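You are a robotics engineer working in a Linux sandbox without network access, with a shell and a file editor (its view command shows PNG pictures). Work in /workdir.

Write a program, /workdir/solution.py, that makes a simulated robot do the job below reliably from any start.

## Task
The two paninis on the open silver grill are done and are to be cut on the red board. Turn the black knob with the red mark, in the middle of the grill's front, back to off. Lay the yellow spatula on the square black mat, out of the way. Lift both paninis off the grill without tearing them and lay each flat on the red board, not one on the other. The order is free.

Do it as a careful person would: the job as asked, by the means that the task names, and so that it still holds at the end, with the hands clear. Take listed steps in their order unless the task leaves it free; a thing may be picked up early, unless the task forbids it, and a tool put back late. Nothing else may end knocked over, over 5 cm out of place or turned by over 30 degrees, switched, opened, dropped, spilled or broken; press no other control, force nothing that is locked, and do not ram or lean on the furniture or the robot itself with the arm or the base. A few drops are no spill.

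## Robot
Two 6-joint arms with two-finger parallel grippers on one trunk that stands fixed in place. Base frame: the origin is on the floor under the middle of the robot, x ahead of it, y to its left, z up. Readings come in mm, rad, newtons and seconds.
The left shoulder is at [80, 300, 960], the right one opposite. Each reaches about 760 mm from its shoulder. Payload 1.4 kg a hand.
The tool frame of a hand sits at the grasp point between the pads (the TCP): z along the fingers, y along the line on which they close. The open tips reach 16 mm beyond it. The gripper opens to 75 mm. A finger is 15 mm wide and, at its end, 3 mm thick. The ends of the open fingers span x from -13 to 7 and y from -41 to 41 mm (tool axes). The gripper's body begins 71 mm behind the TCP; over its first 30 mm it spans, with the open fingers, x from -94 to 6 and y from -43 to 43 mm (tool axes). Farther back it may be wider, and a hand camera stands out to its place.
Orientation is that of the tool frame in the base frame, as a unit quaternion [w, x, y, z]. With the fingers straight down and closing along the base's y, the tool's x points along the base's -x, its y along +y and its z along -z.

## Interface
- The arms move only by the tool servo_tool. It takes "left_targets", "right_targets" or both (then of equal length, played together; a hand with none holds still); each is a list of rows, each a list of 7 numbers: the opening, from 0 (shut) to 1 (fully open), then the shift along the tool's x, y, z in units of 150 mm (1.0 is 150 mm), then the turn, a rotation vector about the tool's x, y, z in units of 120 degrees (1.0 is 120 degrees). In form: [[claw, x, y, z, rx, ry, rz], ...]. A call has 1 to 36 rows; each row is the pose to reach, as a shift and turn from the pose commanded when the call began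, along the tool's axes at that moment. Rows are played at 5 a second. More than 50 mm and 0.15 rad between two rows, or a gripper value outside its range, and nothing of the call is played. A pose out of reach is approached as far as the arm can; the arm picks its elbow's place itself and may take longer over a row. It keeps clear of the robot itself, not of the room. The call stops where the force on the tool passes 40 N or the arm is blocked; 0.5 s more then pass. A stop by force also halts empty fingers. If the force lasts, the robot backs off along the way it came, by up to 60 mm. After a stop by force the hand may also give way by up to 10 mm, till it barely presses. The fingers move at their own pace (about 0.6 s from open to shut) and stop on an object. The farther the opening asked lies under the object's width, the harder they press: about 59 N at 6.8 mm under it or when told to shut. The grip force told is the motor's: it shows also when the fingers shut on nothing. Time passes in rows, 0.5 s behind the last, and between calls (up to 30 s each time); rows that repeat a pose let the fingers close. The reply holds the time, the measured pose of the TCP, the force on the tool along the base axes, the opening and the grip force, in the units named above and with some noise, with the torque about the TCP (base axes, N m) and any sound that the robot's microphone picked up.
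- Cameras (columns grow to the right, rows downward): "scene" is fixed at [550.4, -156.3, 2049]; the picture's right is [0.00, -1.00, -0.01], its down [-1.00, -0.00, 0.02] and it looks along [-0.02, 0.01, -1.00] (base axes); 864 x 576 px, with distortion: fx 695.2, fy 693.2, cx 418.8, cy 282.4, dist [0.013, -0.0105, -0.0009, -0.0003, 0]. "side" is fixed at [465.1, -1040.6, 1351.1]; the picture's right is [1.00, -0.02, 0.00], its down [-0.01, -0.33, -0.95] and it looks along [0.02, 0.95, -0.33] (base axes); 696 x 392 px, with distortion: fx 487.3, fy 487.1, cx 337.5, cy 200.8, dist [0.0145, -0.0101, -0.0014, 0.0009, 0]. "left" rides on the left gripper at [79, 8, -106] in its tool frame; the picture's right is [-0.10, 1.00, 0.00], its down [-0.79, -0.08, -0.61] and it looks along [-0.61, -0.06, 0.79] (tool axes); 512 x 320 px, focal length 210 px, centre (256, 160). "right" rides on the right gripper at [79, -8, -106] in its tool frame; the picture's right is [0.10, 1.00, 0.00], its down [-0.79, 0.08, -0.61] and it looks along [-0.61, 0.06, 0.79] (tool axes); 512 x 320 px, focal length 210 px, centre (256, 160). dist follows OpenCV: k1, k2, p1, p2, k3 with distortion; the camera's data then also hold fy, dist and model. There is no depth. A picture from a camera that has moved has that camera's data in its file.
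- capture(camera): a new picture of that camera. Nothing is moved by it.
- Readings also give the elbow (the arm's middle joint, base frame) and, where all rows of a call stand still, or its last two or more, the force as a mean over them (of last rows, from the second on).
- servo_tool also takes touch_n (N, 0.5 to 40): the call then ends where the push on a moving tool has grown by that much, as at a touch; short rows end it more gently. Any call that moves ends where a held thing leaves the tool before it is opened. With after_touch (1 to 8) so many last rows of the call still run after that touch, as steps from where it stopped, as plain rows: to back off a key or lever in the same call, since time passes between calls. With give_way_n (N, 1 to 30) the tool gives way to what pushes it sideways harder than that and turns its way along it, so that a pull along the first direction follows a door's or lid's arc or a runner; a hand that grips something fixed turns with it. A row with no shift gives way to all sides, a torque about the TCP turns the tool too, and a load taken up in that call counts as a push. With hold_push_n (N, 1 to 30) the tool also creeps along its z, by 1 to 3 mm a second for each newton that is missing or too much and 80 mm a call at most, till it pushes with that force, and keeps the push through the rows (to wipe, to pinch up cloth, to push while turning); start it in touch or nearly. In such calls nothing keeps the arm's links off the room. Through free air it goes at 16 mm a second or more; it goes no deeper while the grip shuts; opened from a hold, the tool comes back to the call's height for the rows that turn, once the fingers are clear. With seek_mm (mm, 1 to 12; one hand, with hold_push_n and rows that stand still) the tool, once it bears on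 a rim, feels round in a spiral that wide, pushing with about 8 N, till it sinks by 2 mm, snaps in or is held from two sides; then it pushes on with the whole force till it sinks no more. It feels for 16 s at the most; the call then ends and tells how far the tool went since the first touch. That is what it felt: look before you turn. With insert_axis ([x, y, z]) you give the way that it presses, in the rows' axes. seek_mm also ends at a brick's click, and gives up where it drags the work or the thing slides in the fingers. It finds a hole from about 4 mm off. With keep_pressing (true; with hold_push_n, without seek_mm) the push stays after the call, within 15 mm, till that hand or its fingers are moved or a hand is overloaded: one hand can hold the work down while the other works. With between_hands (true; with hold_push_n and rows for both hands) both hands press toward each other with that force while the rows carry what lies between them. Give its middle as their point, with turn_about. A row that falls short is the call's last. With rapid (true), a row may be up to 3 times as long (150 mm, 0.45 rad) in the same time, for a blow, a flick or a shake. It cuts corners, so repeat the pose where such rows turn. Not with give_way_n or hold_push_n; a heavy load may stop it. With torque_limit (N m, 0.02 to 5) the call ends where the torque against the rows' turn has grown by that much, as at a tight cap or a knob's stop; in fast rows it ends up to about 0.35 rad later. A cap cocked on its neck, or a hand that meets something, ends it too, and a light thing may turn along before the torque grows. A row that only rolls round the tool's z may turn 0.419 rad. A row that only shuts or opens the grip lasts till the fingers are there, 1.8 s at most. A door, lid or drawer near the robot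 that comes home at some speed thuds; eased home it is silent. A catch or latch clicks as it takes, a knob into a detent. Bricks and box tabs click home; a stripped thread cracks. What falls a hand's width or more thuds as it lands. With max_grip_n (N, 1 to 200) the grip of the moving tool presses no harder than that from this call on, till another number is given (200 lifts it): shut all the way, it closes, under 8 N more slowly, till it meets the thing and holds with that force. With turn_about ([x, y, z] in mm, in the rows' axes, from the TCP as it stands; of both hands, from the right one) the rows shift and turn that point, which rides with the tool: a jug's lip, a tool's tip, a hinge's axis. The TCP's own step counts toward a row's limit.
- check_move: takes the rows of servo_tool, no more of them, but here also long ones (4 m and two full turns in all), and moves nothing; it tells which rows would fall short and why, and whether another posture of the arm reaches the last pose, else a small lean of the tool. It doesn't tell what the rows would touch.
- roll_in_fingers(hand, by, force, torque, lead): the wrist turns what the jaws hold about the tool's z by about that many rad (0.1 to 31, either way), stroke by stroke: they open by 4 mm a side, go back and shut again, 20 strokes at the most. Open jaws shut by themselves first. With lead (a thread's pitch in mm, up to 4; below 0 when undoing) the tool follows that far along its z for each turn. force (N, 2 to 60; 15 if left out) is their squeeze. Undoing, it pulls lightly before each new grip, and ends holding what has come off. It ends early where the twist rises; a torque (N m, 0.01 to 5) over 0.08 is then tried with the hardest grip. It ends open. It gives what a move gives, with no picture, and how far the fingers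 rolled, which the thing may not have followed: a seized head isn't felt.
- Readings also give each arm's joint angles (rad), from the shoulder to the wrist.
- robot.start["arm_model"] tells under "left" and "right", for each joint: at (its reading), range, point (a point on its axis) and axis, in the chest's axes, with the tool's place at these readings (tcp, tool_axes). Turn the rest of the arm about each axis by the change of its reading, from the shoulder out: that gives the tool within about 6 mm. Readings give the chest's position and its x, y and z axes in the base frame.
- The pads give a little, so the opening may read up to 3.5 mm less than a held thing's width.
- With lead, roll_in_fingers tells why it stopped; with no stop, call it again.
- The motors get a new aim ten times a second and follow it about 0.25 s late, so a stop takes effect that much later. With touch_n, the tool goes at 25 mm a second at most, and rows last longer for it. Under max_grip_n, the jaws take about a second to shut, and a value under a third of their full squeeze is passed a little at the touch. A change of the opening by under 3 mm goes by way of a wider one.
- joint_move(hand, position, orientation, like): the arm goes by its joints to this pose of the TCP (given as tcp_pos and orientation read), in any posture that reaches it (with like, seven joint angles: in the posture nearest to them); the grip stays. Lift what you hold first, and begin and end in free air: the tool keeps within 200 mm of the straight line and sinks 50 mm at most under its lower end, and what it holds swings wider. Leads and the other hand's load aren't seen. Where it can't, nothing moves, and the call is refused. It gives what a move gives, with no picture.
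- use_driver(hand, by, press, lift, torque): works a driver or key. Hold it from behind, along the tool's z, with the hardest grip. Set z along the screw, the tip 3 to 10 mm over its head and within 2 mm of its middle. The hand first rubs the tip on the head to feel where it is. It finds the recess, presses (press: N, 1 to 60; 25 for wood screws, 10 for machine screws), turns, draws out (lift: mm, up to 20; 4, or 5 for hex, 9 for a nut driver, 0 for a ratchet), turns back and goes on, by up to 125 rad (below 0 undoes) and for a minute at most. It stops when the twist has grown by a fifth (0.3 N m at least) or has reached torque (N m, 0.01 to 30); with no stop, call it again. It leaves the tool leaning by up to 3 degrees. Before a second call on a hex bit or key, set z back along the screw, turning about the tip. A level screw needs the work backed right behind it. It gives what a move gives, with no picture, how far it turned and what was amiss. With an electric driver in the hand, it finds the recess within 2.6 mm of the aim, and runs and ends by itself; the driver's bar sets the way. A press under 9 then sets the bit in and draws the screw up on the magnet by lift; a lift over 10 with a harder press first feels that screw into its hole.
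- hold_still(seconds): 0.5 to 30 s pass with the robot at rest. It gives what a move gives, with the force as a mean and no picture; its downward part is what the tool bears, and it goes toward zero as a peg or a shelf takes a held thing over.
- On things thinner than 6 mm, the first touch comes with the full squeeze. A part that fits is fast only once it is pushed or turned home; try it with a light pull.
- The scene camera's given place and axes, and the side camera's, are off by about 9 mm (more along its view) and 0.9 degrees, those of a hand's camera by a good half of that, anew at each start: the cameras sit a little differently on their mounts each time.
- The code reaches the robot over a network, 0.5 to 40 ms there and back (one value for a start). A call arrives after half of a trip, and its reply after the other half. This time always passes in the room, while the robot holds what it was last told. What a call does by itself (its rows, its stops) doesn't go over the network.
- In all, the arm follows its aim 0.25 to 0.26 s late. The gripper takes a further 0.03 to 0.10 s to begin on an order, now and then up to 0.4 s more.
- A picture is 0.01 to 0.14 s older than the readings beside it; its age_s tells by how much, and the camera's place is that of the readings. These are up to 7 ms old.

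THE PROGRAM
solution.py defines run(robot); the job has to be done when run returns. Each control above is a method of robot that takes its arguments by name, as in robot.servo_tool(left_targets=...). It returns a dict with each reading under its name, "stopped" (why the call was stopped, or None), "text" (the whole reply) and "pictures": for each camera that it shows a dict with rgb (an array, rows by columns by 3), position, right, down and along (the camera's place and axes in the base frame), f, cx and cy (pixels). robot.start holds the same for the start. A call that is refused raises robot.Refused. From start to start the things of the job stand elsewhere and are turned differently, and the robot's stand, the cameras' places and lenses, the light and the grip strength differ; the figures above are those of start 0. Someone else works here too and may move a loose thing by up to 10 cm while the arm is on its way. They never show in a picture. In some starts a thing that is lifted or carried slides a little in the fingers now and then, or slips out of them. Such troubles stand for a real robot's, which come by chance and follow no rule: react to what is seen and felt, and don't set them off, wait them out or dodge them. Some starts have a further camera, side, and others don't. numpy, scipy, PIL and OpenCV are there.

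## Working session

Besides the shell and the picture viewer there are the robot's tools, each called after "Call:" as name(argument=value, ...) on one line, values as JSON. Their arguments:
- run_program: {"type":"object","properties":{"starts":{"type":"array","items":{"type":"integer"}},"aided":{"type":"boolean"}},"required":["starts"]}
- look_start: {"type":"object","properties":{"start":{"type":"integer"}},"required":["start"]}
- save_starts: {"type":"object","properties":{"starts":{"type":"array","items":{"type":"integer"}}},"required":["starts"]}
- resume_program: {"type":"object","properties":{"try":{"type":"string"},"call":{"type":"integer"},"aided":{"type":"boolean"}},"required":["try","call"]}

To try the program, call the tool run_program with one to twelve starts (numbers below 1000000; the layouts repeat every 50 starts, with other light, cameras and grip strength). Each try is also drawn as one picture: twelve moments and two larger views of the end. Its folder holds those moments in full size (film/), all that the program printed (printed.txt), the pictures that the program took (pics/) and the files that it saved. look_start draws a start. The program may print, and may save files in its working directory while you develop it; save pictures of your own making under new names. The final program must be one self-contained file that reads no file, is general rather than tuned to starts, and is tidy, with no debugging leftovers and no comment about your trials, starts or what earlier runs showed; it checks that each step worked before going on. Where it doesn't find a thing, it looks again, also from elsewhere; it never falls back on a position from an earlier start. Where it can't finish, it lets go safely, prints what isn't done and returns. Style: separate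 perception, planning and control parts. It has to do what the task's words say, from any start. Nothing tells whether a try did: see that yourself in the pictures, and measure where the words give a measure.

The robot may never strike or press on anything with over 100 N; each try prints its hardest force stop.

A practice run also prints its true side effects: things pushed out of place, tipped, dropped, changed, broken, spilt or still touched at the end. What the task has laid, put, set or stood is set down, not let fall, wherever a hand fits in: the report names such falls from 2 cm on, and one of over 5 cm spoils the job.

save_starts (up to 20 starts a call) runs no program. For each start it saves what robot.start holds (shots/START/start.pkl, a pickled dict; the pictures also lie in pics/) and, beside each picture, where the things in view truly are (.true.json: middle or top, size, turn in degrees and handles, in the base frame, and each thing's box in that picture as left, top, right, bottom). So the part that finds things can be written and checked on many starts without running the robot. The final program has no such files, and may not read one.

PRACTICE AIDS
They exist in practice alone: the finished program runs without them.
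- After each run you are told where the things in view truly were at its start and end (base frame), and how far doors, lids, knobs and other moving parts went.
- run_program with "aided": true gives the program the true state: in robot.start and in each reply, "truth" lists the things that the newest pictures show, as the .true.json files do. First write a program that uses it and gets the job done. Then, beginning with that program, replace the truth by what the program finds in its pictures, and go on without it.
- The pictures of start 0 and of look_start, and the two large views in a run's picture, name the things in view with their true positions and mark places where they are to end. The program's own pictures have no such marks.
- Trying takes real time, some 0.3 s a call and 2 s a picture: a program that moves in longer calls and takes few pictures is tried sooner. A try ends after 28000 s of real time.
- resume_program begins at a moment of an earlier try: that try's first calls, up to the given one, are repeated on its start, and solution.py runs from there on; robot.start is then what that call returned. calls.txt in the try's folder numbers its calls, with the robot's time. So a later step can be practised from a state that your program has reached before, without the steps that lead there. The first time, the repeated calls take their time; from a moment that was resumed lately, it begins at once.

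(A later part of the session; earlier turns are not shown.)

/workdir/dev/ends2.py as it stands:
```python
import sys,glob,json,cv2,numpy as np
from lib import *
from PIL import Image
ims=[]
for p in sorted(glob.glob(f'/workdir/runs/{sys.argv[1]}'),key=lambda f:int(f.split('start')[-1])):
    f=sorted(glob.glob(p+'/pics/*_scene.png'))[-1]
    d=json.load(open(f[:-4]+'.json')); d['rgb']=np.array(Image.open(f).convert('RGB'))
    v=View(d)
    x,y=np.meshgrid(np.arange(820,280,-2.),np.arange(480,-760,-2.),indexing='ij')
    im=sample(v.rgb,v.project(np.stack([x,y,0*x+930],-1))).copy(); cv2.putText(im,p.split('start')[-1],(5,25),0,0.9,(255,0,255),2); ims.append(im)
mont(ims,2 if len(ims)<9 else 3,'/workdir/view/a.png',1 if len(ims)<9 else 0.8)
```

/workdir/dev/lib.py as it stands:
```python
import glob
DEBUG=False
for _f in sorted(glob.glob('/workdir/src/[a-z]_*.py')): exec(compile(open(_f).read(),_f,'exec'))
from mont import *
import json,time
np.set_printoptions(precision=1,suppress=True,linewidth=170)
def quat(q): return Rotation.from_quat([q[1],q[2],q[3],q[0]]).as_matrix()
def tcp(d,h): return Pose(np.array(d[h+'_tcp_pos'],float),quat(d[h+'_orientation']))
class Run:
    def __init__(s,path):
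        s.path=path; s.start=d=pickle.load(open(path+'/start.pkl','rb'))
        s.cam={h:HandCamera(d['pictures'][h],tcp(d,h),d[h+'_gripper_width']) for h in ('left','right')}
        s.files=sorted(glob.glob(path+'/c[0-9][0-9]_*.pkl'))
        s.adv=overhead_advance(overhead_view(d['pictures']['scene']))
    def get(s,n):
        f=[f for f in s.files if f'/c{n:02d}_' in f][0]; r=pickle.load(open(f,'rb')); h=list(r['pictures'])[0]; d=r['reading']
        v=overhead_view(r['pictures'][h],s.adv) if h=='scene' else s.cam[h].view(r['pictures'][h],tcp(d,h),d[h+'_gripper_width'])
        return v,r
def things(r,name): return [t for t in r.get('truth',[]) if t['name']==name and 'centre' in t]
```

View /workdir/view/a.png

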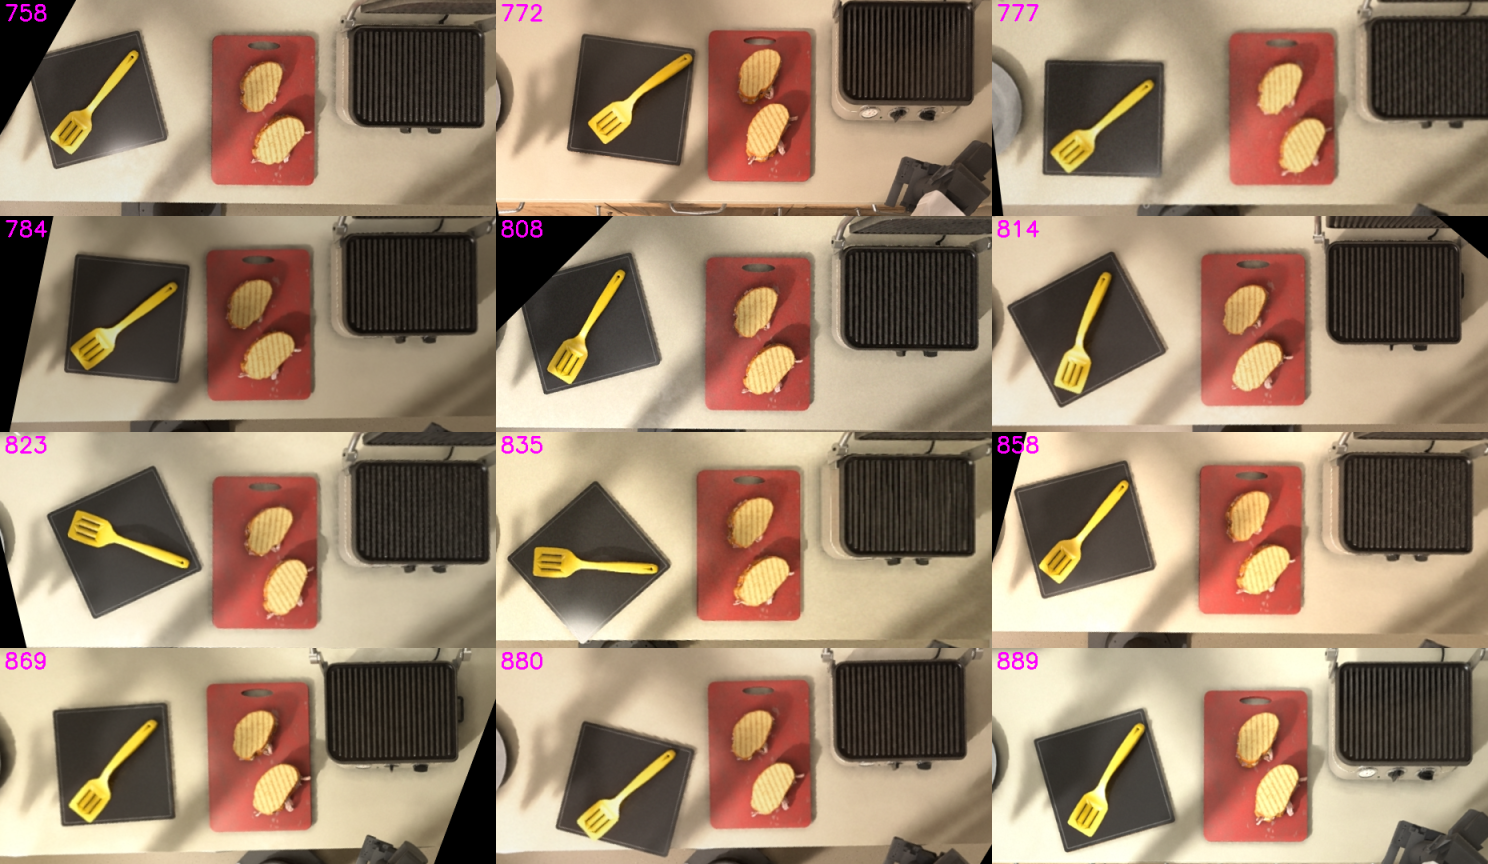

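Call:
run_program(starts=[40,41,42,43,44,45,46,47,48,49])

```text
start 40: the program ran to its end; ended at 158 s after 94 calls; force stops 0; side effects: none; picture: runs/068_start40/film.png
truly, at the start (base frame, mm): function dial middle [512.0, -518.0, 957.0], turned to 80.5 degrees (shut 0.0, open 80.0); high heat spatula middle [550.0, -181.0, 936.0], turned -90.0 degrees; table mat top [522.0, 257.0, 916.0], turned 69.0 degrees; panini middle [620.0, -457.0, 1024.0]; board top [550.0, -180.0, 921.0], turned 0.0 degrees; panini middle [616.0, -590.0, 1024.0]; table mat middle [522.0, 257.0, 913.0], turned 69.0 degrees; heat dial middle [512.0, -590.0, 956.0], turned to 216.0 degrees (shut 0.0, open 216.0); dinner plate middle [550.0, 600.0, 922.0], turned -90.0 degrees; top right drawer unit drawer middle [542.0, -590.0, 778.0], slid to 0.0 (shut 0.0, open 475.0); panini grill middle [650.0, -520.0, 974.0], turned -90.0 degrees; left cabinet drawer middle [542.0, 555.0, 778.0], slid to 0.0 (shut 0.0, open 475.0); plastic board middle [550.0, -180.0, 915.0], turned 0.0 degrees
truly, at the end (base frame, mm): function dial middle [512.0, -518.0, 957.0], turned to -0.1 degrees (shut 0.0, open 80.0); high heat spatula middle [525.0, 263.0, 932.0], turned 26.0 degrees; table mat top [522.0, 257.0, 916.0], turned 68.0 degrees; panini middle [606.0, -158.0, 941.0]; board top [550.0, -180.0, 921.0], turned 0.0 degrees; panini middle [464.0, -187.0, 941.0]; heat dial middle [512.0, -590.0, 956.0], turned to 216.0 degrees (shut 0.0, open 216.0); dinner plate middle [550.0, 600.0, 922.0], turned -90.0 degrees; panini grill middle [650.0, -520.0, 974.0], turned -90.0 degrees; table mat middle [522.0, 257.0, 913.0], turned 68.0 degrees; top right drawer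 unit drawer middle [542.0, -590.0, 778.0], slid to 0.0 (shut 0.0, open 475.0); drip drawer middle [660.0, -632.0, 929.0], slid to 0.0 (shut 0.0, open 95.0)
truly, parts that move: function dial turns from 0 (shut) to 80 (open) degrees: 80.5 at the start, -0.4 to 80.5 on the way, -0.1 at the end; heat dial turns from 0 (shut) to 216 (open) degrees: 216 at the start, 216 to 216 on the way, 216 at the end; top right drawer unit drawer slides from 0 (shut) to 475 (open) mm: 0 at the start, 0 to 0 on the way, 0 at the end; left cabinet drawer slides from 0 (shut) to 475 (open) mm: 0 at the start, 0 to 0 on the way, 0 at the end; drip drawer slides from 0 (shut) to 95 (open) mm: 0 at the start, 0 to 0 on the way, 0 at the end; second right drawer unit drawer slides from 0 (shut) to 475 (open) mm: 0 at the start, 0 to 0 on the way, 0 at the end; upper grill plate turns from 0 (shut) to 21 (open) degrees: 2.6 at the start, 1.3 to 2.6 on the way, 1.3 at the end; grill lid turns from 0 (shut) to 90 (open) degrees: 90 at the start, 90 to 90 on the way, 90 at the end

start 41: the program ran to its end; ended at 152 s after 87 calls; force stops 0; side effects: none; picture: runs/068_start41/film.png
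truly, at the start (base frame, mm): function dial middle [512.0, -518.0, 957.0], turned to 80.5 degrees (shut 0.0, open 80.0); high heat spatula middle [550.0, -181.0, 936.0], turned -90.0 degrees; table mat top [520.0, 157.0, 916.0], turned 158.0 degrees; panini middle [620.0, -457.0, 1024.0]; board top [550.0, -180.0, 921.0], turned 0.0 degrees; panini middle [616.0, -590.0, 1024.0]; table mat middle [520.0, 157.0, 913.0], turned 158.0 degrees; heat dial middle [512.0, -590.0, 956.0], turned to 216.0 degrees (shut 0.0, open 216.0); dinner plate middle [550.0, 600.0, 922.0], turned -90.0 degrees; top right drawer unit drawer middle [542.0, -590.0, 778.0], slid to 0.0 (shut 0.0, open 475.0); panini grill middle [650.0, -520.0, 974.0], turned -90.0 degrees; left cabinet drawer middle [542.0, 555.0, 778.0], slid to 0.0 (shut 0.0, open 475.0); plastic board middle [550.0, -180.0, 915.0], turned 0.0 degrees
truly, at the end (base frame, mm): function dial middle [512.0, -518.0, 957.0], turned to 0.9 degrees (shut 0.0, open 80.0); high heat spatula middle [517.0, 154.0, 932.0], turned -67.0 degrees; table mat top [519.0, 156.0, 916.0], turned 158.0 degrees; panini middle [605.0, -149.0, 941.0]; board top [550.0, -180.0, 921.0], turned 0.0 degrees; panini middle [478.0, -191.0, 941.0]; heat dial middle [512.0, -590.0, 956.0], turned to 216.0 degrees (shut 0.0, open 216.0); dinner plate middle [550.0, 600.0, 922.0], turned -90.0 degrees; panini grill middle [650.0, -520.0, 974.0], turned -90.0 degrees; top right drawer unit drawer middle [542.0, -590.0, 778.0], slid to 0.0 (shut 0.0, open 475.0); table mat middle [519.0, 156.0, 913.0], turned 158.0 degrees
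truly, parts that move: function dial turns from 0 (shut) to 80 (open) degrees: 80.5 at the start, 0.9 to 80.5 on the way, 0.9 at the end; heat dial turns from 0 (shut) to 216 (open) degrees: 216 at the start, 216 to 216 on the way, 216 at the end; top right drawer unit drawer slides from 0 (shut) to 475 (open) mm: 0 at the start, 0 to 0 on the way, 0 at the end; left cabinet drawer slides from 0 (shut) to 475 (open) mm: 0 at the start, 0 to 0 on the way, 0 at the end; second right drawer unit drawer slides from 0 (shut) to 475 (open) mm: 0 at the start, 0 to 0 on the way, 0 at the end; upper grill plate turns from 0 (shut) to 21 (open) degrees: 2.6 at the start, 2.1 to 2.6 on the way, 2.1 at the end; grill lid turns from 0 (shut) to 90 (open) degrees: 90 at the start, 90 to 90 on the way, 90 at the end; middle cabinet drawer slides from 0 (shut) to 475 (open) mm: 0 at the start, 0 to 0 on the way, 0 at the end

start 42: the program ran to its end; ended at 145 s after 90 calls; force stops 0; side effects: none; picture: runs/068_start42/film.png
truly, at the start (base frame, mm): function dial middle [512.0, -568.0, 957.0], turned to 80.5 degrees (shut 0.0, open 80.0); high heat spatula middle [550.0, -231.0, 936.0], turned -90.0 degrees; table mat top [491.0, 112.0, 916.0], turned -96.0 degrees; panini middle [620.0, -507.0, 1024.0]; board top [550.0, -230.0, 921.0], turned 0.0 degrees; panini middle [616.0, -640.0, 1024.0]; table mat middle [491.0, 112.0, 913.0], turned -96.0 degrees; heat dial middle [512.0, -640.0, 956.0], turned to 216.0 degrees (shut 0.0, open 216.0); dinner plate middle [550.0, 550.0, 922.0], turned -90.0 degrees; left cabinet drawer middle [542.0, 505.0, 778.0], slid to 0.0 (shut 0.0, open 475.0); plastic board middle [550.0, -230.0, 915.0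], turned 0.0 degrees; panini grill middle [650.0, -570.0, 974.0], turned -90.0 degrees; top right drawer unit drawer middle [542.0, -640.0, 778.0], slid to 0.0 (shut 0.0, open 475.0)
truly, at the end (base frame, mm): function dial middle [512.0, -568.0, 957.0], turned to 0.1 degrees (shut 0.0, open 80.0); high heat spatula middle [495.0, 103.0, 932.0], turned -50.0 degrees; table mat top [491.0, 112.0, 916.0], turned -96.0 degrees; panini middle [605.0, -213.0, 941.0]; board top [551.0, -230.0, 921.0], turned 0.0 degrees; panini middle [469.0, -264.0, 941.0]; heat dial middle [512.0, -640.0, 956.0], turned to 216.0 degrees (shut 0.0, open 216.0); dinner plate middle [550.0, 550.0, 922.0], turned -90.0 degrees; left cabinet drawer middle [542.0, 505.0, 778.0], slid to 0.0 (shut 0.0, open 475.0); panini grill middle [650.0, -570.0, 974.0], turned -90.0 degrees; plastic board middle [551.0, -230.0, 915.0], turned 0.0 degrees; top right drawer unit drawer middle [542.0, -640.0, 778.0], slid to 0.0 (shut 0.0, open 475.0)
truly, parts that move: function dial turns from 0 (shut) to 80 (open) degrees: 80.5 at the start, 0.1 to 80.5 on the way, 0.1 at the end; heat dial turns from 0 (shut) to 216 (open) degrees: 216 at the start, 216 to 216 on the way, 216 at the end; left cabinet drawer slides from 0 (shut) to 475 (open) mm: 0 at the start, 0 to 0 on the way, 0 at the end; top right drawer unit drawer slides from 0 (shut) to 475 (open) mm: 0 at the start, 0 to 0 on the way, 0 at the end; second right drawer unit drawer slides from 0 (shut) to 475 (open) mm: 0 at the start, 0 to 0 on the way, 0 at the end; upper grill plate turns from 0 (shut) to 21 (open) degrees: 2.6 at the start, 1.9 to 2.6 on the way, 1.9 at the end; grill lid turns from 0 (shut) to 90 (open) degrees: 90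 at the start, 90 to 90 on the way, 90 at the end; middle cabinet drawer slides from 0 (shut) to 475 (open) mm: 0 at the start, 0 to 0 on the way, 0 at the end
knob: stopped in row 4 (right hand): the held thing left the tool; the commanded pose is now the measured one

start 43: the program ran to its end; ended at 152 s after 90 calls; force stops 0; side effects: none; picture: runs/068_start43/film.png
truly, at the start (base frame, mm): function dial middle [512.0, -518.0, 957.0], turned to 80.5 degrees (shut 0.0, open 80.0); high heat spatula middle [550.0, -181.0, 936.0], turned -90.0 degrees; table mat top [570.0, 236.0, 916.0], turned 171.0 degrees; panini middle [620.0, -457.0, 1024.0]; board top [550.0, -180.0, 921.0], turned 0.0 degrees; panini middle [616.0, -590.0, 1024.0]; table mat middle [570.0, 236.0, 913.0], turned 171.0 degrees; heat dial middle [512.0, -590.0, 956.0], turned to 216.0 degrees (shut 0.0, open 216.0); dinner plate middle [550.0, 600.0, 922.0], turned -90.0 degrees; top right drawer unit drawer middle [542.0, -590.0, 778.0], slid to 0.0 (shut 0.0, open 475.0); panini grill middle [650.0, -520.0, 974.0], turned -90.0 degrees; left cabinet drawer middle [542.0, 555.0, 778.0], slid to 0.0 (shut 0.0, open 475.0); plastic board middle [550.0, -180.0, 915.0], turned 0.0 degrees
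truly, at the end (base frame, mm): function dial middle [512.0, -518.0, 957.0], turned to 0.4 degrees (shut 0.0, open 80.0); high heat spatula middle [570.0, 226.0, 932.0], turned -55.0 degrees; table mat top [568.0, 232.0, 916.0], turned 171.0 degrees; panini middle [608.0, -155.0, 941.0]; board top [550.0, -180.0, 921.0], turned 0.0 degrees; panini middle [477.0, -190.0, 941.0]; heat dial middle [512.0, -590.0, 956.0], turned to 216.0 degrees (shut 0.0, open 216.0); dinner plate middle [550.0, 600.0, 922.0], turned -90.0 degrees; panini grill middle [650.0, -520.0, 974.0], turned -90.0 degrees; top right drawer unit drawer middle [542.0, -590.0, 778.0], slid to 0.0 (shut 0.0, open 475.0); table mat middle [568.0, 232.0, 913.0], turned 171.0 degrees
truly, parts that move: function dial turns from 0 (shut) to 80 (open) degrees: 80.5 at the start, 0.4 to 80.5 on the way, 0.4 at the end; heat dial turns from 0 (shut) to 216 (open) degrees: 216 at the start, 216 to 216 on the way, 216 at the end; top right drawer unit drawer slides from 0 (shut) to 475 (open) mm: 0 at the start, 0 to 0 on the way, 0 at the end; left cabinet drawer slides from 0 (shut) to 475 (open) mm: 0 at the start, 0 to 0 on the way, 0 at the end; second right drawer unit drawer slides from 0 (shut) to 475 (open) mm: 0 at the start, 0 to 0 on the way, 0 at the end; upper grill plate turns from 0 (shut) to 21 (open) degrees: 2.6 at the start, 2.1 to 2.6 on the way, 2.1 at the end; grill lid turns from 0 (shut) to 90 (open) degrees: 90 at the start, 90 to 90 on the way, 90 at the end; middle cabinet drawer slides from 0 (shut) to 475 (open) mm: 0 at the start, 0 to 0 on the way, 0 at the end

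start 44: the program ran to its end; ended at 158 s after 95 calls; force stops 0; side effects: none; picture: runs/068_start44/film.png
truly, at the start (base frame, mm): function dial middle [512.0, -518.0, 957.0], turned to 80.5 degrees (shut 0.0, open 80.0); high heat spatula middle [550.0, -181.0, 936.0], turned -90.0 degrees; table mat top [527.0, 202.0, 916.0], turned -78.0 degrees; panini middle [620.0, -457.0, 1024.0]; board top [550.0, -180.0, 921.0], turned 0.0 degrees; panini middle [616.0, -590.0, 1024.0]; table mat middle [527.0, 202.0, 913.0], turned -78.0 degrees; heat dial middle [512.0, -590.0, 956.0], turned to 216.0 degrees (shut 0.0, open 216.0); dinner plate middle [550.0, 600.0, 922.0], turned -90.0 degrees; top right drawer unit drawer middle [542.0, -590.0, 778.0], slid to 0.0 (shut 0.0, open 475.0); panini grill middle [650.0, -520.0, 974.0], turned -90.0 degrees; left cabinet drawer middle [542.0, 555.0, 778.0], slid to 0.0 (shut 0.0, open 475.0); plastic board middle [550.0, -180.0, 915.0], turned 0.0 degrees
truly, at the end (base frame, mm): function dial middle [512.0, -518.0, 957.0], turned to 0.3 degrees (shut 0.0, open 80.0); high heat spatula middle [526.0, 194.0, 932.0], turned -35.0 degrees; table mat top [527.0, 200.0, 916.0], turned -78.0 degrees; panini middle [603.0, -156.0, 941.0]; board top [550.0, -180.0, 921.0], turned 0.0 degrees; panini middle [467.0, -183.0, 941.0]; heat dial middle [512.0, -590.0, 956.0], turned to 216.0 degrees (shut 0.0, open 216.0); dinner plate middle [550.0, 600.0, 922.0], turned -90.0 degrees; left cabinet drawer middle [542.0, 555.0, 778.0], slid to 0.0 (shut 0.0, open 475.0); panini grill middle [650.0, -520.0, 974.0], turned -90.0 degrees; top right drawer unit drawer middle [542.0, -590.0,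 778.0], slid to 0.0 (shut 0.0, open 475.0); table mat middle [527.0, 200.0, 913.0], turned -78.0 degrees
truly, parts that move: function dial turns from 0 (shut) to 80 (open) degrees: 80.5 at the start, 0.3 to 80.5 on the way, 0.3 at the end; heat dial turns from 0 (shut) to 216 (open) degrees: 216 at the start, 216 to 216 on the way, 216 at the end; top right drawer unit drawer slides from 0 (shut) to 475 (open) mm: 0 at the start, 0 to 0 on the way, 0 at the end; left cabinet drawer slides from 0 (shut) to 475 (open) mm: 0 at the start, 0 to 0 on the way, 0 at the end; second right drawer unit drawer slides from 0 (shut) to 475 (open) mm: 0 at the start, 0 to 0 on the way, 0 at the end; upper grill plate turns from 0 (shut) to 21 (open) degrees: 2.6 at the start, 1.9 to 2.6 on the way, 1.9 at the end; grill lid turns from 0 (shut) to 90 (open) degrees: 90 at the start, 90 to 90 on the way, 90 at the end; middle cabinet drawer slides from 0 (shut) to 475 (open) mm: 0 at the start, 0 to 0 on the way, 0 at the end

start 45: the program ran to its end; ended at 152 s after 90 calls; force stops 0; side effects: none; picture: runs/068_start45/film.png
truly, at the start (base frame, mm): function dial middle [512.0, -518.0, 957.0], turned to 80.5 degrees (shut 0.0, open 80.0); high heat spatula middle [550.0, -181.0, 936.0], turned -90.0 degrees; table mat top [558.0, 221.0, 916.0], turned 102.0 degrees; panini middle [620.0, -457.0, 1024.0]; board top [550.0, -180.0, 921.0], turned 0.0 degrees; panini middle [616.0, -590.0, 1024.0]; table mat middle [558.0, 221.0, 913.0], turned 102.0 degrees; heat dial middle [512.0, -590.0, 956.0], turned to 216.0 degrees (shut 0.0, open 216.0); dinner plate middle [550.0, 600.0, 922.0], turned -90.0 degrees; top right drawer unit drawer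 middle [542.0, -590.0, 778.0], slid to 0.0 (shut 0.0, open 475.0); panini grill middle [650.0, -520.0, 974.0], turned -90.0 degrees; left cabinet drawer middle [542.0, 555.0, 778.0], slid to 0.0 (shut 0.0, open 475.0); plastic board middle [550.0, -180.0, 915.0], turned 0.0 degrees
truly, at the end (base frame, mm): function dial middle [512.0, -518.0, 957.0], turned to 0.6 degrees (shut 0.0, open 80.0); high heat spatula middle [562.0, 228.0, 932.0], turned -36.0 degrees; table mat top [558.0, 219.0, 916.0], turned 102.0 degrees; panini middle [606.0, -144.0, 941.0]; board top [550.0, -180.0, 921.0], turned 0.0 degrees; panini middle [478.0, -179.0, 941.0]; heat dial middle [512.0, -590.0, 956.0], turned to 216.0 degrees (shut 0.0, open 216.0); dinner plate middle [550.0, 600.0, 922.0], turned -90.0 degrees; left cabinet drawer middle [542.0, 555.0, 778.0], slid to 0.0 (shut 0.0, open 475.0); panini grill middle [650.0, -520.0, 974.0], turned -90.0 degrees; top right drawer unit drawer middle [542.0, -590.0, 778.0], slid to 0.0 (shut 0.0, open 475.0); table mat middle [558.0, 219.0, 913.0], turned 102.0 degrees; drip drawer middle [660.0, -632.0, 929.0], slid to 0.0 (shut 0.0, open 95.0)
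truly, parts that move: function dial turns from 0 (shut) to 80 (open) degrees: 80.5 at the start, 0.6 to 80.5 on the way, 0.6 at the end; heat dial turns from 0 (shut) to 216 (open) degrees: 216 at the start, 216 to 216 on the way, 216 at the end; top right drawer unit drawer slides from 0 (shut) to 475 (open) mm: 0 at the start, 0 to 0 on the way, 0 at the end; left cabinet drawer slides from 0 (shut) to 475 (open) mm: 0 at the start, 0 to 0 on the way, 0 at the end; drip drawer slides from 0 (shut) to 95 (open) mm: 0 at the start, 0 to 0 on the way, 0 at the end; second right drawer unit drawer slides from 0 (shut) to 475 (open) mm: 0 at the start, 0 to 0 on the way, 0 at the end; upper grill plate turns from 0 (shut) to 21 (open) degrees: 2.6 at the start, 2.1 to 2.6 on the way, 2.1 at the end; grill lid turns from 0 (shut) to 90 (open) degrees: 90 at the start, 90 to 90 on the way, 90 at the end

start 46: the program ran to its end; ended at 166 s after 104 calls; force stops 0; side effects: none; picture: runs/068_start46/film.png
truly, at the start (base frame, mm): function dial middle [512.0, -518.0, 957.0], turned to 80.5 degrees (shut 0.0, open 80.0); high heat spatula middle [550.0, -181.0, 936.0], turned -90.0 degrees; table mat top [445.0, 225.0, 916.0], turned 10.0 degrees; panini middle [620.0, -457.0, 1024.0]; board top [550.0, -180.0, 921.0], turned 0.0 degrees; panini middle [616.0, -590.0, 1024.0]; table mat middle [445.0, 225.0, 913.0], turned 10.0 degrees; heat dial middle [512.0, -590.0, 956.0], turned to 216.0 degrees (shut 0.0, open 216.0); dinner plate middle [550.0, 600.0, 922.0], turned -90.0 degrees; left cabinet drawer middle [542.0, 555.0, 778.0], slid to 0.0 (shut 0.0, open 475.0); top right drawer unit drawer middle [542.0, -590.0, 778.0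], slid to 0.0 (shut 0.0, open 475.0)
truly, at the end (base frame, mm): function dial middle [512.0, -518.0, 957.0], turned to -1.1 degrees (shut 0.0, open 80.0); high heat spatula middle [448.0, 217.0, 932.0], turned -32.0 degrees; table mat top [445.0, 225.0, 916.0], turned 10.0 degrees; panini middle [608.0, -170.0, 941.0]; board top [550.0, -180.0, 921.0], turned 0.0 degrees; panini middle [468.0, -198.0, 941.0]; heat dial middle [512.0, -590.0, 956.0], turned to 216.0 degrees (shut 0.0, open 216.0); dinner plate middle [550.0, 600.0, 922.0], turned -90.0 degrees; table mat middle [445.0, 225.0, 913.0], turned 10.0 degrees; panini grill middle [650.0, -520.0, 974.0], turned -90.0 degrees; left cabinet drawer middle [542.0, 555.0, 778.0], slid to 0.0 (shut 0.0, open 475.0); top right drawer unit drawer middle [542.0, -590.0, 778.0], slid to 0.0 (shut 0.0, open 475.0); plastic board middle [550.0, -180.0, 915.0], turned 0.0 degrees
truly, parts that move: function dial turns from 0 (shut) to 80 (open) degrees: 80.5 at the start, -1.1 to 80.5 on the way, -1.1 at the end; heat dial turns from 0 (shut) to 216 (open) degrees: 216 at the start, 216 to 216 on the way, 216 at the end; left cabinet drawer slides from 0 (shut) to 475 (open) mm: 0 at the start, 0 to 0 on the way, 0 at the end; top right drawer unit drawer slides from 0 (shut) to 475 (open) mm: 0 at the start, 0 to 0 on the way, 0 at the end; second right drawer unit drawer slides from 0 (shut) to 475 (open) mm: 0 at the start, 0 to 0 on the way, 0 at the end; upper grill plate turns from 0 (shut) to 21 (open) degrees: 2.6 at the start, 2.1 to 2.6 on the way, 2.1 at the end; grill lid turns from 0 (shut) to 90 (open) degrees: 90 at the start, 90 to 90 on the way, 90 at the end; middle cabinet drawer slides from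 0 (shut) to 475 (open) mm: 0 at the start, 0 to 0 on the way, 0 at the end
spatula: stopped in row 11 (right hand): the held thing left the tool; the commanded pose is now the measured one

start 47: the program ran to its end; ended at 146 s after 91 calls; force stops 0; side effects: none; picture: runs/068_start47/film.png
truly, at the start (base frame, mm): function dial middle [512.0, -518.0, 957.0], turned to 80.5 degrees (shut 0.0, open 80.0); high heat spatula middle [550.0, -181.0, 936.0], turned -90.0 degrees; table mat top [502.0, 210.0, 916.0], turned 10.0 degrees; panini middle [620.0, -457.0, 1024.0]; board top [550.0, -180.0, 921.0], turned 0.0 degrees; panini middle [616.0, -590.0, 1024.0]; table mat middle [502.0, 210.0, 913.0], turned 10.0 degrees; heat dial middle [512.0, -590.0, 956.0], turned to 216.0 degrees (shut 0.0, open 216.0); dinner plate middle [550.0, 600.0, 922.0], turned -90.0 degrees; panini grill middle [650.0, -520.0, 974.0], turned -90.0 degrees; top right drawer unit drawer middle [542.0, -590.0, 778.0], slid to 0.0 (shut 0.0, open 475.0); plastic board middle [550.0, -180.0, 915.0], turned 0.0 degrees; left cabinet drawer middle [542.0, 555.0, 778.0], slid to 0.0 (shut 0.0, open 475.0)
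truly, at the end (base frame, mm): function dial middle [512.0, -518.0, 957.0], turned to -0.2 degrees (shut 0.0, open 80.0); high heat spatula middle [502.0, 188.0, 932.0], turned -34.0 degrees; table mat top [508.0, 215.0, 916.0], turned 10.0 degrees; panini middle [604.0, -184.0, 941.0]; board top [550.0, -180.0, 921.0], turned 0.0 degrees; panini middle [465.0, -232.0, 941.0]; heat dial middle [512.0, -590.0, 956.0], turned to 216.0 degrees (shut 0.0, open 216.0); dinner plate middle [550.0, 600.0, 922.0], turned -90.0 degrees; panini grill middle [650.0, -520.0, 974.0], turned -90.0 degrees; top right drawer unit drawer middle [542.0, -590.0, 778.0], slid to 0.0 (shut 0.0, open 475.0); table mat middle [508.0, 215.0, 913.0], turned 10.0 degrees; plastic board middle [550.0, -180.0, 915.0], turned 0.0 degrees
truly, parts that move: function dial turns from 0 (shut) to 80 (open) degrees: 80.5 at the start, -1.9 to 80.5 on the way, -0.2 at the end; heat dial turns from 0 (shut) to 216 (open) degrees: 216 at the start, 216 to 216 on the way, 216 at the end; top right drawer unit drawer slides from 0 (shut) to 475 (open) mm: 0 at the start, 0 to 0 on the way, 0 at the end; left cabinet drawer slides from 0 (shut) to 475 (open) mm: 0 at the start, 0 to 0 on the way, 0 at the end; second right drawer unit drawer slides from 0 (shut) to 475 (open) mm: 0 at the start, 0 to 0 on the way, 0 at the end; upper grill plate turns from 0 (shut) to 21 (open) degrees: 2.6 at the start, 1.6 to 2.6 on the way, 1.6 at the end; grill lid turns from 0 (shut) to 90 (open) degrees: 90 at the start, 90 to 90 on the way, 90 at the end; middle cabinet drawer slides from 0 (shut) to 475 (open) mm: 0 at the start, 0 to 0 on the way, 0 at the end

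start 48: the program ran to its end; ended at 143 s after 83 calls; force stops 0; side effects: none; picture: runs/068_start48/film.png
truly, at the start (base frame, mm): function dial middle [512.0, -518.0, 957.0], turned to 80.5 degrees (shut 0.0, open 80.0); high heat spatula middle [550.0, -181.0, 936.0], turned -90.0 degrees; table mat top [570.0, 252.0, 916.0], turned 11.0 degrees; panini middle [620.0, -457.0, 1024.0]; board top [550.0, -180.0, 921.0], turned 0.0 degrees; panini middle [616.0, -590.0, 1024.0]; table mat middle [570.0, 252.0, 913.0], turned 11.0 degrees; heat dial middle [512.0, -590.0, 956.0], turned to 216.0 degrees (shut 0.0, open 216.0); dinner plate middle [550.0, 600.0, 922.0], turned -90.0 degrees; top right drawer unit drawer middle [542.0, -590.0, 778.0], slid to 0.0 (shut 0.0, open 475.0); panini grill middle [650.0, -520.0, 974.0], turned -90.0 degrees; left cabinet drawer middle [542.0, 555.0, 778.0], slid to 0.0 (shut 0.0, open 475.0); plastic board middle [550.0, -180.0, 915.0], turned 0.0 degrees
truly, at the end (base frame, mm): function dial middle [512.0, -518.0, 957.0], turned to 1.0 degrees (shut 0.0, open 80.0); high heat spatula middle [569.0, 242.0, 932.0], turned -43.0 degrees; table mat top [571.0, 252.0, 916.0], turned 11.0 degrees; panini middle [608.0, -160.0, 941.0]; board top [550.0, -180.0, 921.0], turned 0.0 degrees; panini middle [467.0, -192.0, 941.0]; heat dial middle [512.0, -590.0, 956.0], turned to 216.0 degrees (shut 0.0, open 216.0); dinner plate middle [550.0, 600.0, 922.0], turned -90.0 degrees; panini grill middle [650.0, -520.0, 974.0], turned -90.0 degrees; top right drawer unit drawer middle [542.0, -590.0, 778.0], slid to 0.0 (shut 0.0, open 475.0); table mat middle [571.0, 252.0, 913.0], turned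 11.0 degrees
truly, parts that move: function dial turns from 0 (shut) to 80 (open) degrees: 80.5 at the start, 1 to 80.5 on the way, 1 at the end; heat dial turns from 0 (shut) to 216 (open) degrees: 216 at the start, 216 to 216 on the way, 216 at the end; top right drawer unit drawer slides from 0 (shut) to 475 (open) mm: 0 at the start, 0 to 0 on the way, 0 at the end; left cabinet drawer slides from 0 (shut) to 475 (open) mm: 0 at the start, 0 to 0 on the way, 0 at the end; second right drawer unit drawer slides from 0 (shut) to 475 (open) mm: 0 at the start, 0 to 0 on the way, 0 at the end; upper grill plate turns from 0 (shut) to 21 (open) degrees: 2.6 at the start, 2.1 to 2.6 on the way, 2.1 at the end; grill lid turns from 0 (shut) to 90 (open) degrees: 90 at the start, 90 to 90 on the way, 90 at the end; middle cabinet drawer slides from 0 (shut) to 475 (open) mm: 0 at the start, 0 to 0 on the way, 0 at the end

start 49: the program ran to its end; ended at 148 s after 91 calls; force stops 0; side effects: none; picture: runs/068_start49/film.png
truly, at the start (base frame, mm): function dial middle [512.0, -518.0, 957.0], turned to 80.5 degrees (shut 0.0, open 80.0); high heat spatula middle [550.0, -181.0, 936.0], turned -90.0 degrees; table mat top [465.0, 197.0, 916.0], turned -102.0 degrees; panini middle [620.0, -457.0, 1024.0]; board top [550.0, -180.0, 921.0], turned 0.0 degrees; panini middle [616.0, -590.0, 1024.0]; table mat middle [465.0, 197.0, 913.0], turned -102.0 degrees; heat dial middle [512.0, -590.0, 956.0], turned to 216.0 degrees (shut 0.0, open 216.0); dinner plate middle [550.0, 600.0, 922.0], turned -90.0 degrees; top right drawer unit drawer middle [542.0, -590.0, 778.0], slid to 0.0 (shut 0.0, open 475.0); panini grill middle [650.0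, -520.0, 974.0], turned -90.0 degrees; left cabinet drawer middle [542.0, 555.0, 778.0], slid to 0.0 (shut 0.0, open 475.0); plastic board middle [550.0, -180.0, 915.0], turned 0.0 degrees
truly, at the end (base frame, mm): function dial middle [512.0, -518.0, 957.0], turned to -0.0 degrees (shut 0.0, open 80.0); high heat spatula middle [473.0, 183.0, 932.0], turned -58.0 degrees; table mat top [465.0, 197.0, 916.0], turned -102.0 degrees; panini middle [616.0, -168.0, 941.0]; board top [550.0, -180.0, 921.0], turned 0.0 degrees; panini middle [485.0, -205.0, 941.0]; heat dial middle [512.0, -590.0, 956.0], turned to 216.0 degrees (shut 0.0, open 216.0); dinner plate middle [550.0, 600.0, 922.0], turned -90.0 degrees; table mat middle [465.0, 197.0, 913.0], turned -102.0 degrees; panini grill middle [650.0, -520.0, 974.0], turned -90.0 degrees; left cabinet drawer middle [542.0, 555.0, 778.0], slid to 0.0 (shut 0.0, open 475.0); top right drawer unit drawer middle [542.0, -590.0, 778.0], slid to 0.0 (shut 0.0, open 475.0); drip drawer middle [660.0, -632.0, 929.0], slid to 0.0 (shut 0.0, open 95.0); plastic board middle [550.0, -180.0, 915.0], turned 0.0 degrees
truly, parts that move: function dial turns from 0 (shut) to 80 (open) degrees: 80.5 at the start, -0 to 80.5 on the way, -0 at the end; heat dial turns from 0 (shut) to 216 (open) degrees: 216 at the start, 216 to 216 on the way, 216 at the end; top right drawer unit drawer slides from 0 (shut) to 475 (open) mm: 0 at the start, 0 to 0 on the way, 0 at the end; left cabinet drawer slides from 0 (shut) to 475 (open) mm: 0 at the start, 0 to 0 on the way, 0 at the end; drip drawer slides from 0 (shut) to 95 (open) mm: 0 at the start, 0 to 0 on the way, 0 at the end; second right drawer unit drawer slides from 0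 (shut) to 475 (open) mm: 0 at the start, 0 to 0 on the way, 0 at the end; upper grill plate turns from 0 (shut) to 21 (open) degrees: 2.6 at the start, 2.1 to 2.6 on the way, 2.1 at the end; grill lid turns from 0 (shut) to 90 (open) degrees: 90 at the start, 90 to 90 on the way, 90 at the end
```

```bash
cd /workdir; cmp solution.py /tmp/final_066.py && echo same; grep -H . runs/068_*/printed.txt | cut -c1-160; sed -n 1,32p runs/068_start42/calls.txt | tr '\n' ';'; echo; ls runs/068_start42/pics | grep png | head -14 | tr '\n' ' '; cd dev; python3 ends2.py '068_*'
```

```text
same
runs/068_start42/printed.txt:knob: stopped in row 4 (right hand): the held thing left the tool; the commanded pose is now the measured one
runs/068_start46/printed.txt:spatula: stopped in row 11 (right hand): the held thing left the tool; the commanded pose is now the measured one
1 3.9 s servo_tool;2 4.0 s capture;3 8.2 s servo_tool;4 9.0 s servo_tool;5 9.0 s capture;6 10.3 s servo_tool;7 11.4 s servo_tool;8 12.2 s servo_tool;9 14.4 s servo_tool;10 15.6 s servo_tool;11 16.6 s servo_tool;12 17.7 s servo_tool;13 18.4 s servo_tool;14 19.1 s servo_tool;15 22.7 s servo_tool;16 23.4 s joint_move;17 25.4 s servo_tool;18 26.1 s joint_move;19 26.1 s capture;20 29.4 s servo_tool;21 29.4 s capture;22 33.3 s servo_tool;23 34.0 s servo_tool;24 34.0 s capture;25 35.5 s servo_tool;26 36.7 s servo_tool;27 37.4 s servo_tool;28 39.3 s servo_tool;29 45.2 s servo_tool;30 46.0 s servo_tool;31 46.7 s servo_tool;32 47.6 s servo_tool;
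000_left.png 000_right.png 000_scene.png 000_side.png 002_right.png 006_right.png 022_scene.png 024_right.png 028_right.png 040_right.png 043_scene.png 046_right.png 056_scene.png 064_scene.png 
```

View /workdir/view/a.png

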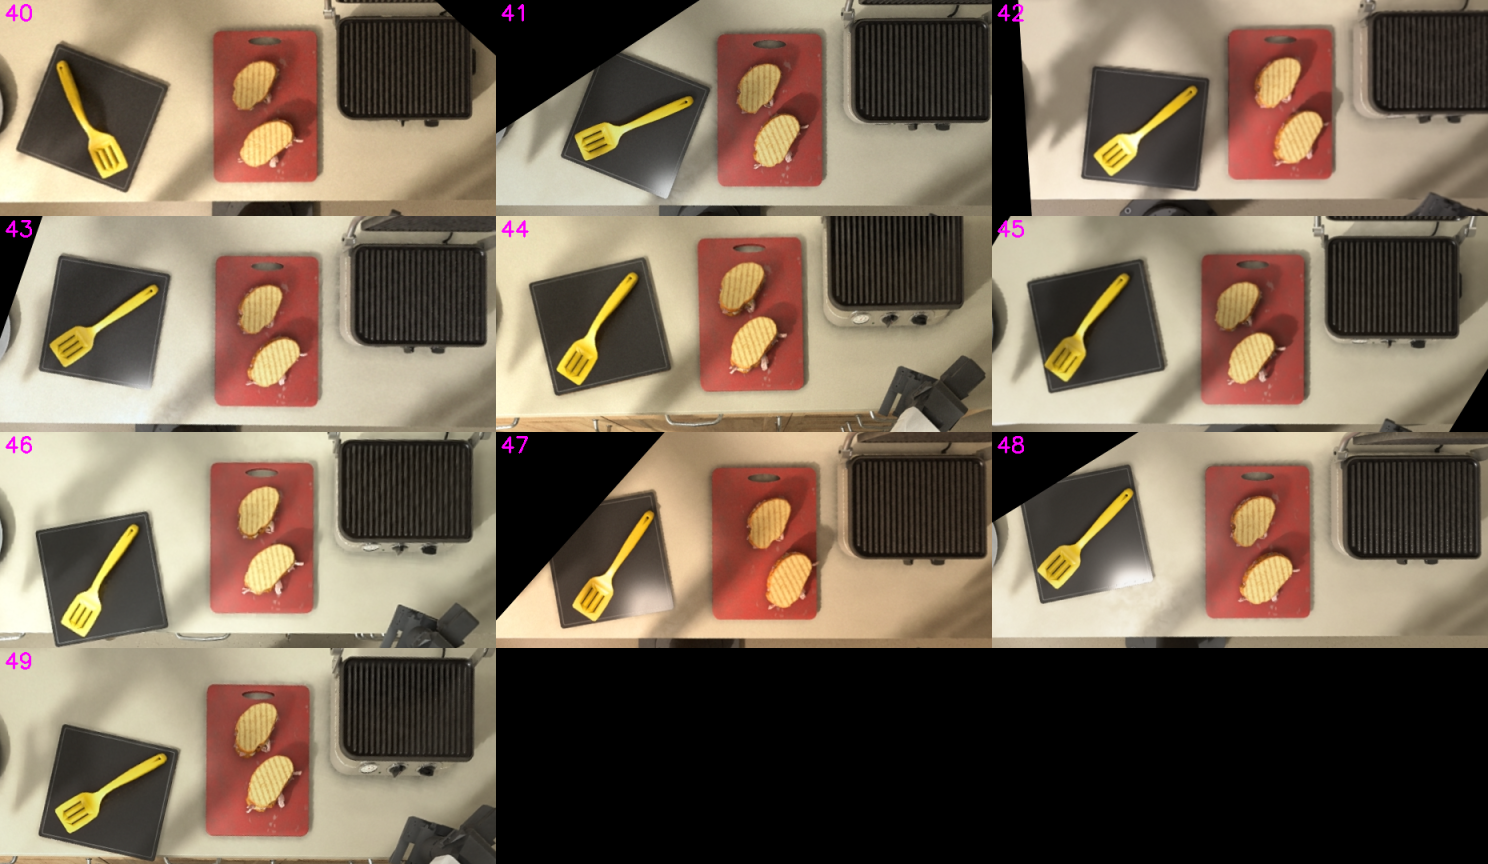

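```bash
cd /workdir && cmp solution.py /tmp/final_066.py && echo "identical to the tested build" && python3 -m py_compile solution.py && echo compiles && wc -l solution.py && grep -nE "DEBUG|open\(|pickle|imread|imwrite|truth|np\.load" solution.py; echo "grep rc=$?"
```

```text
identical to the tested build
compiles
1616 solution.py
1314:    def open(self, opening=MAX_OPENING):
1434:                    arm.open(KNOB_OPENING if arm.width < 13 else MAX_OPENING)
1469:        arm.open(KNOB_OPENING)
1499:            arm.open(KNOB_OPENING)
1526:        arm.open(hold.opening)
1546:            arm.open(hold.opening)
1562:        arm.open()
1585:            arm.open()
grep rc=0
```

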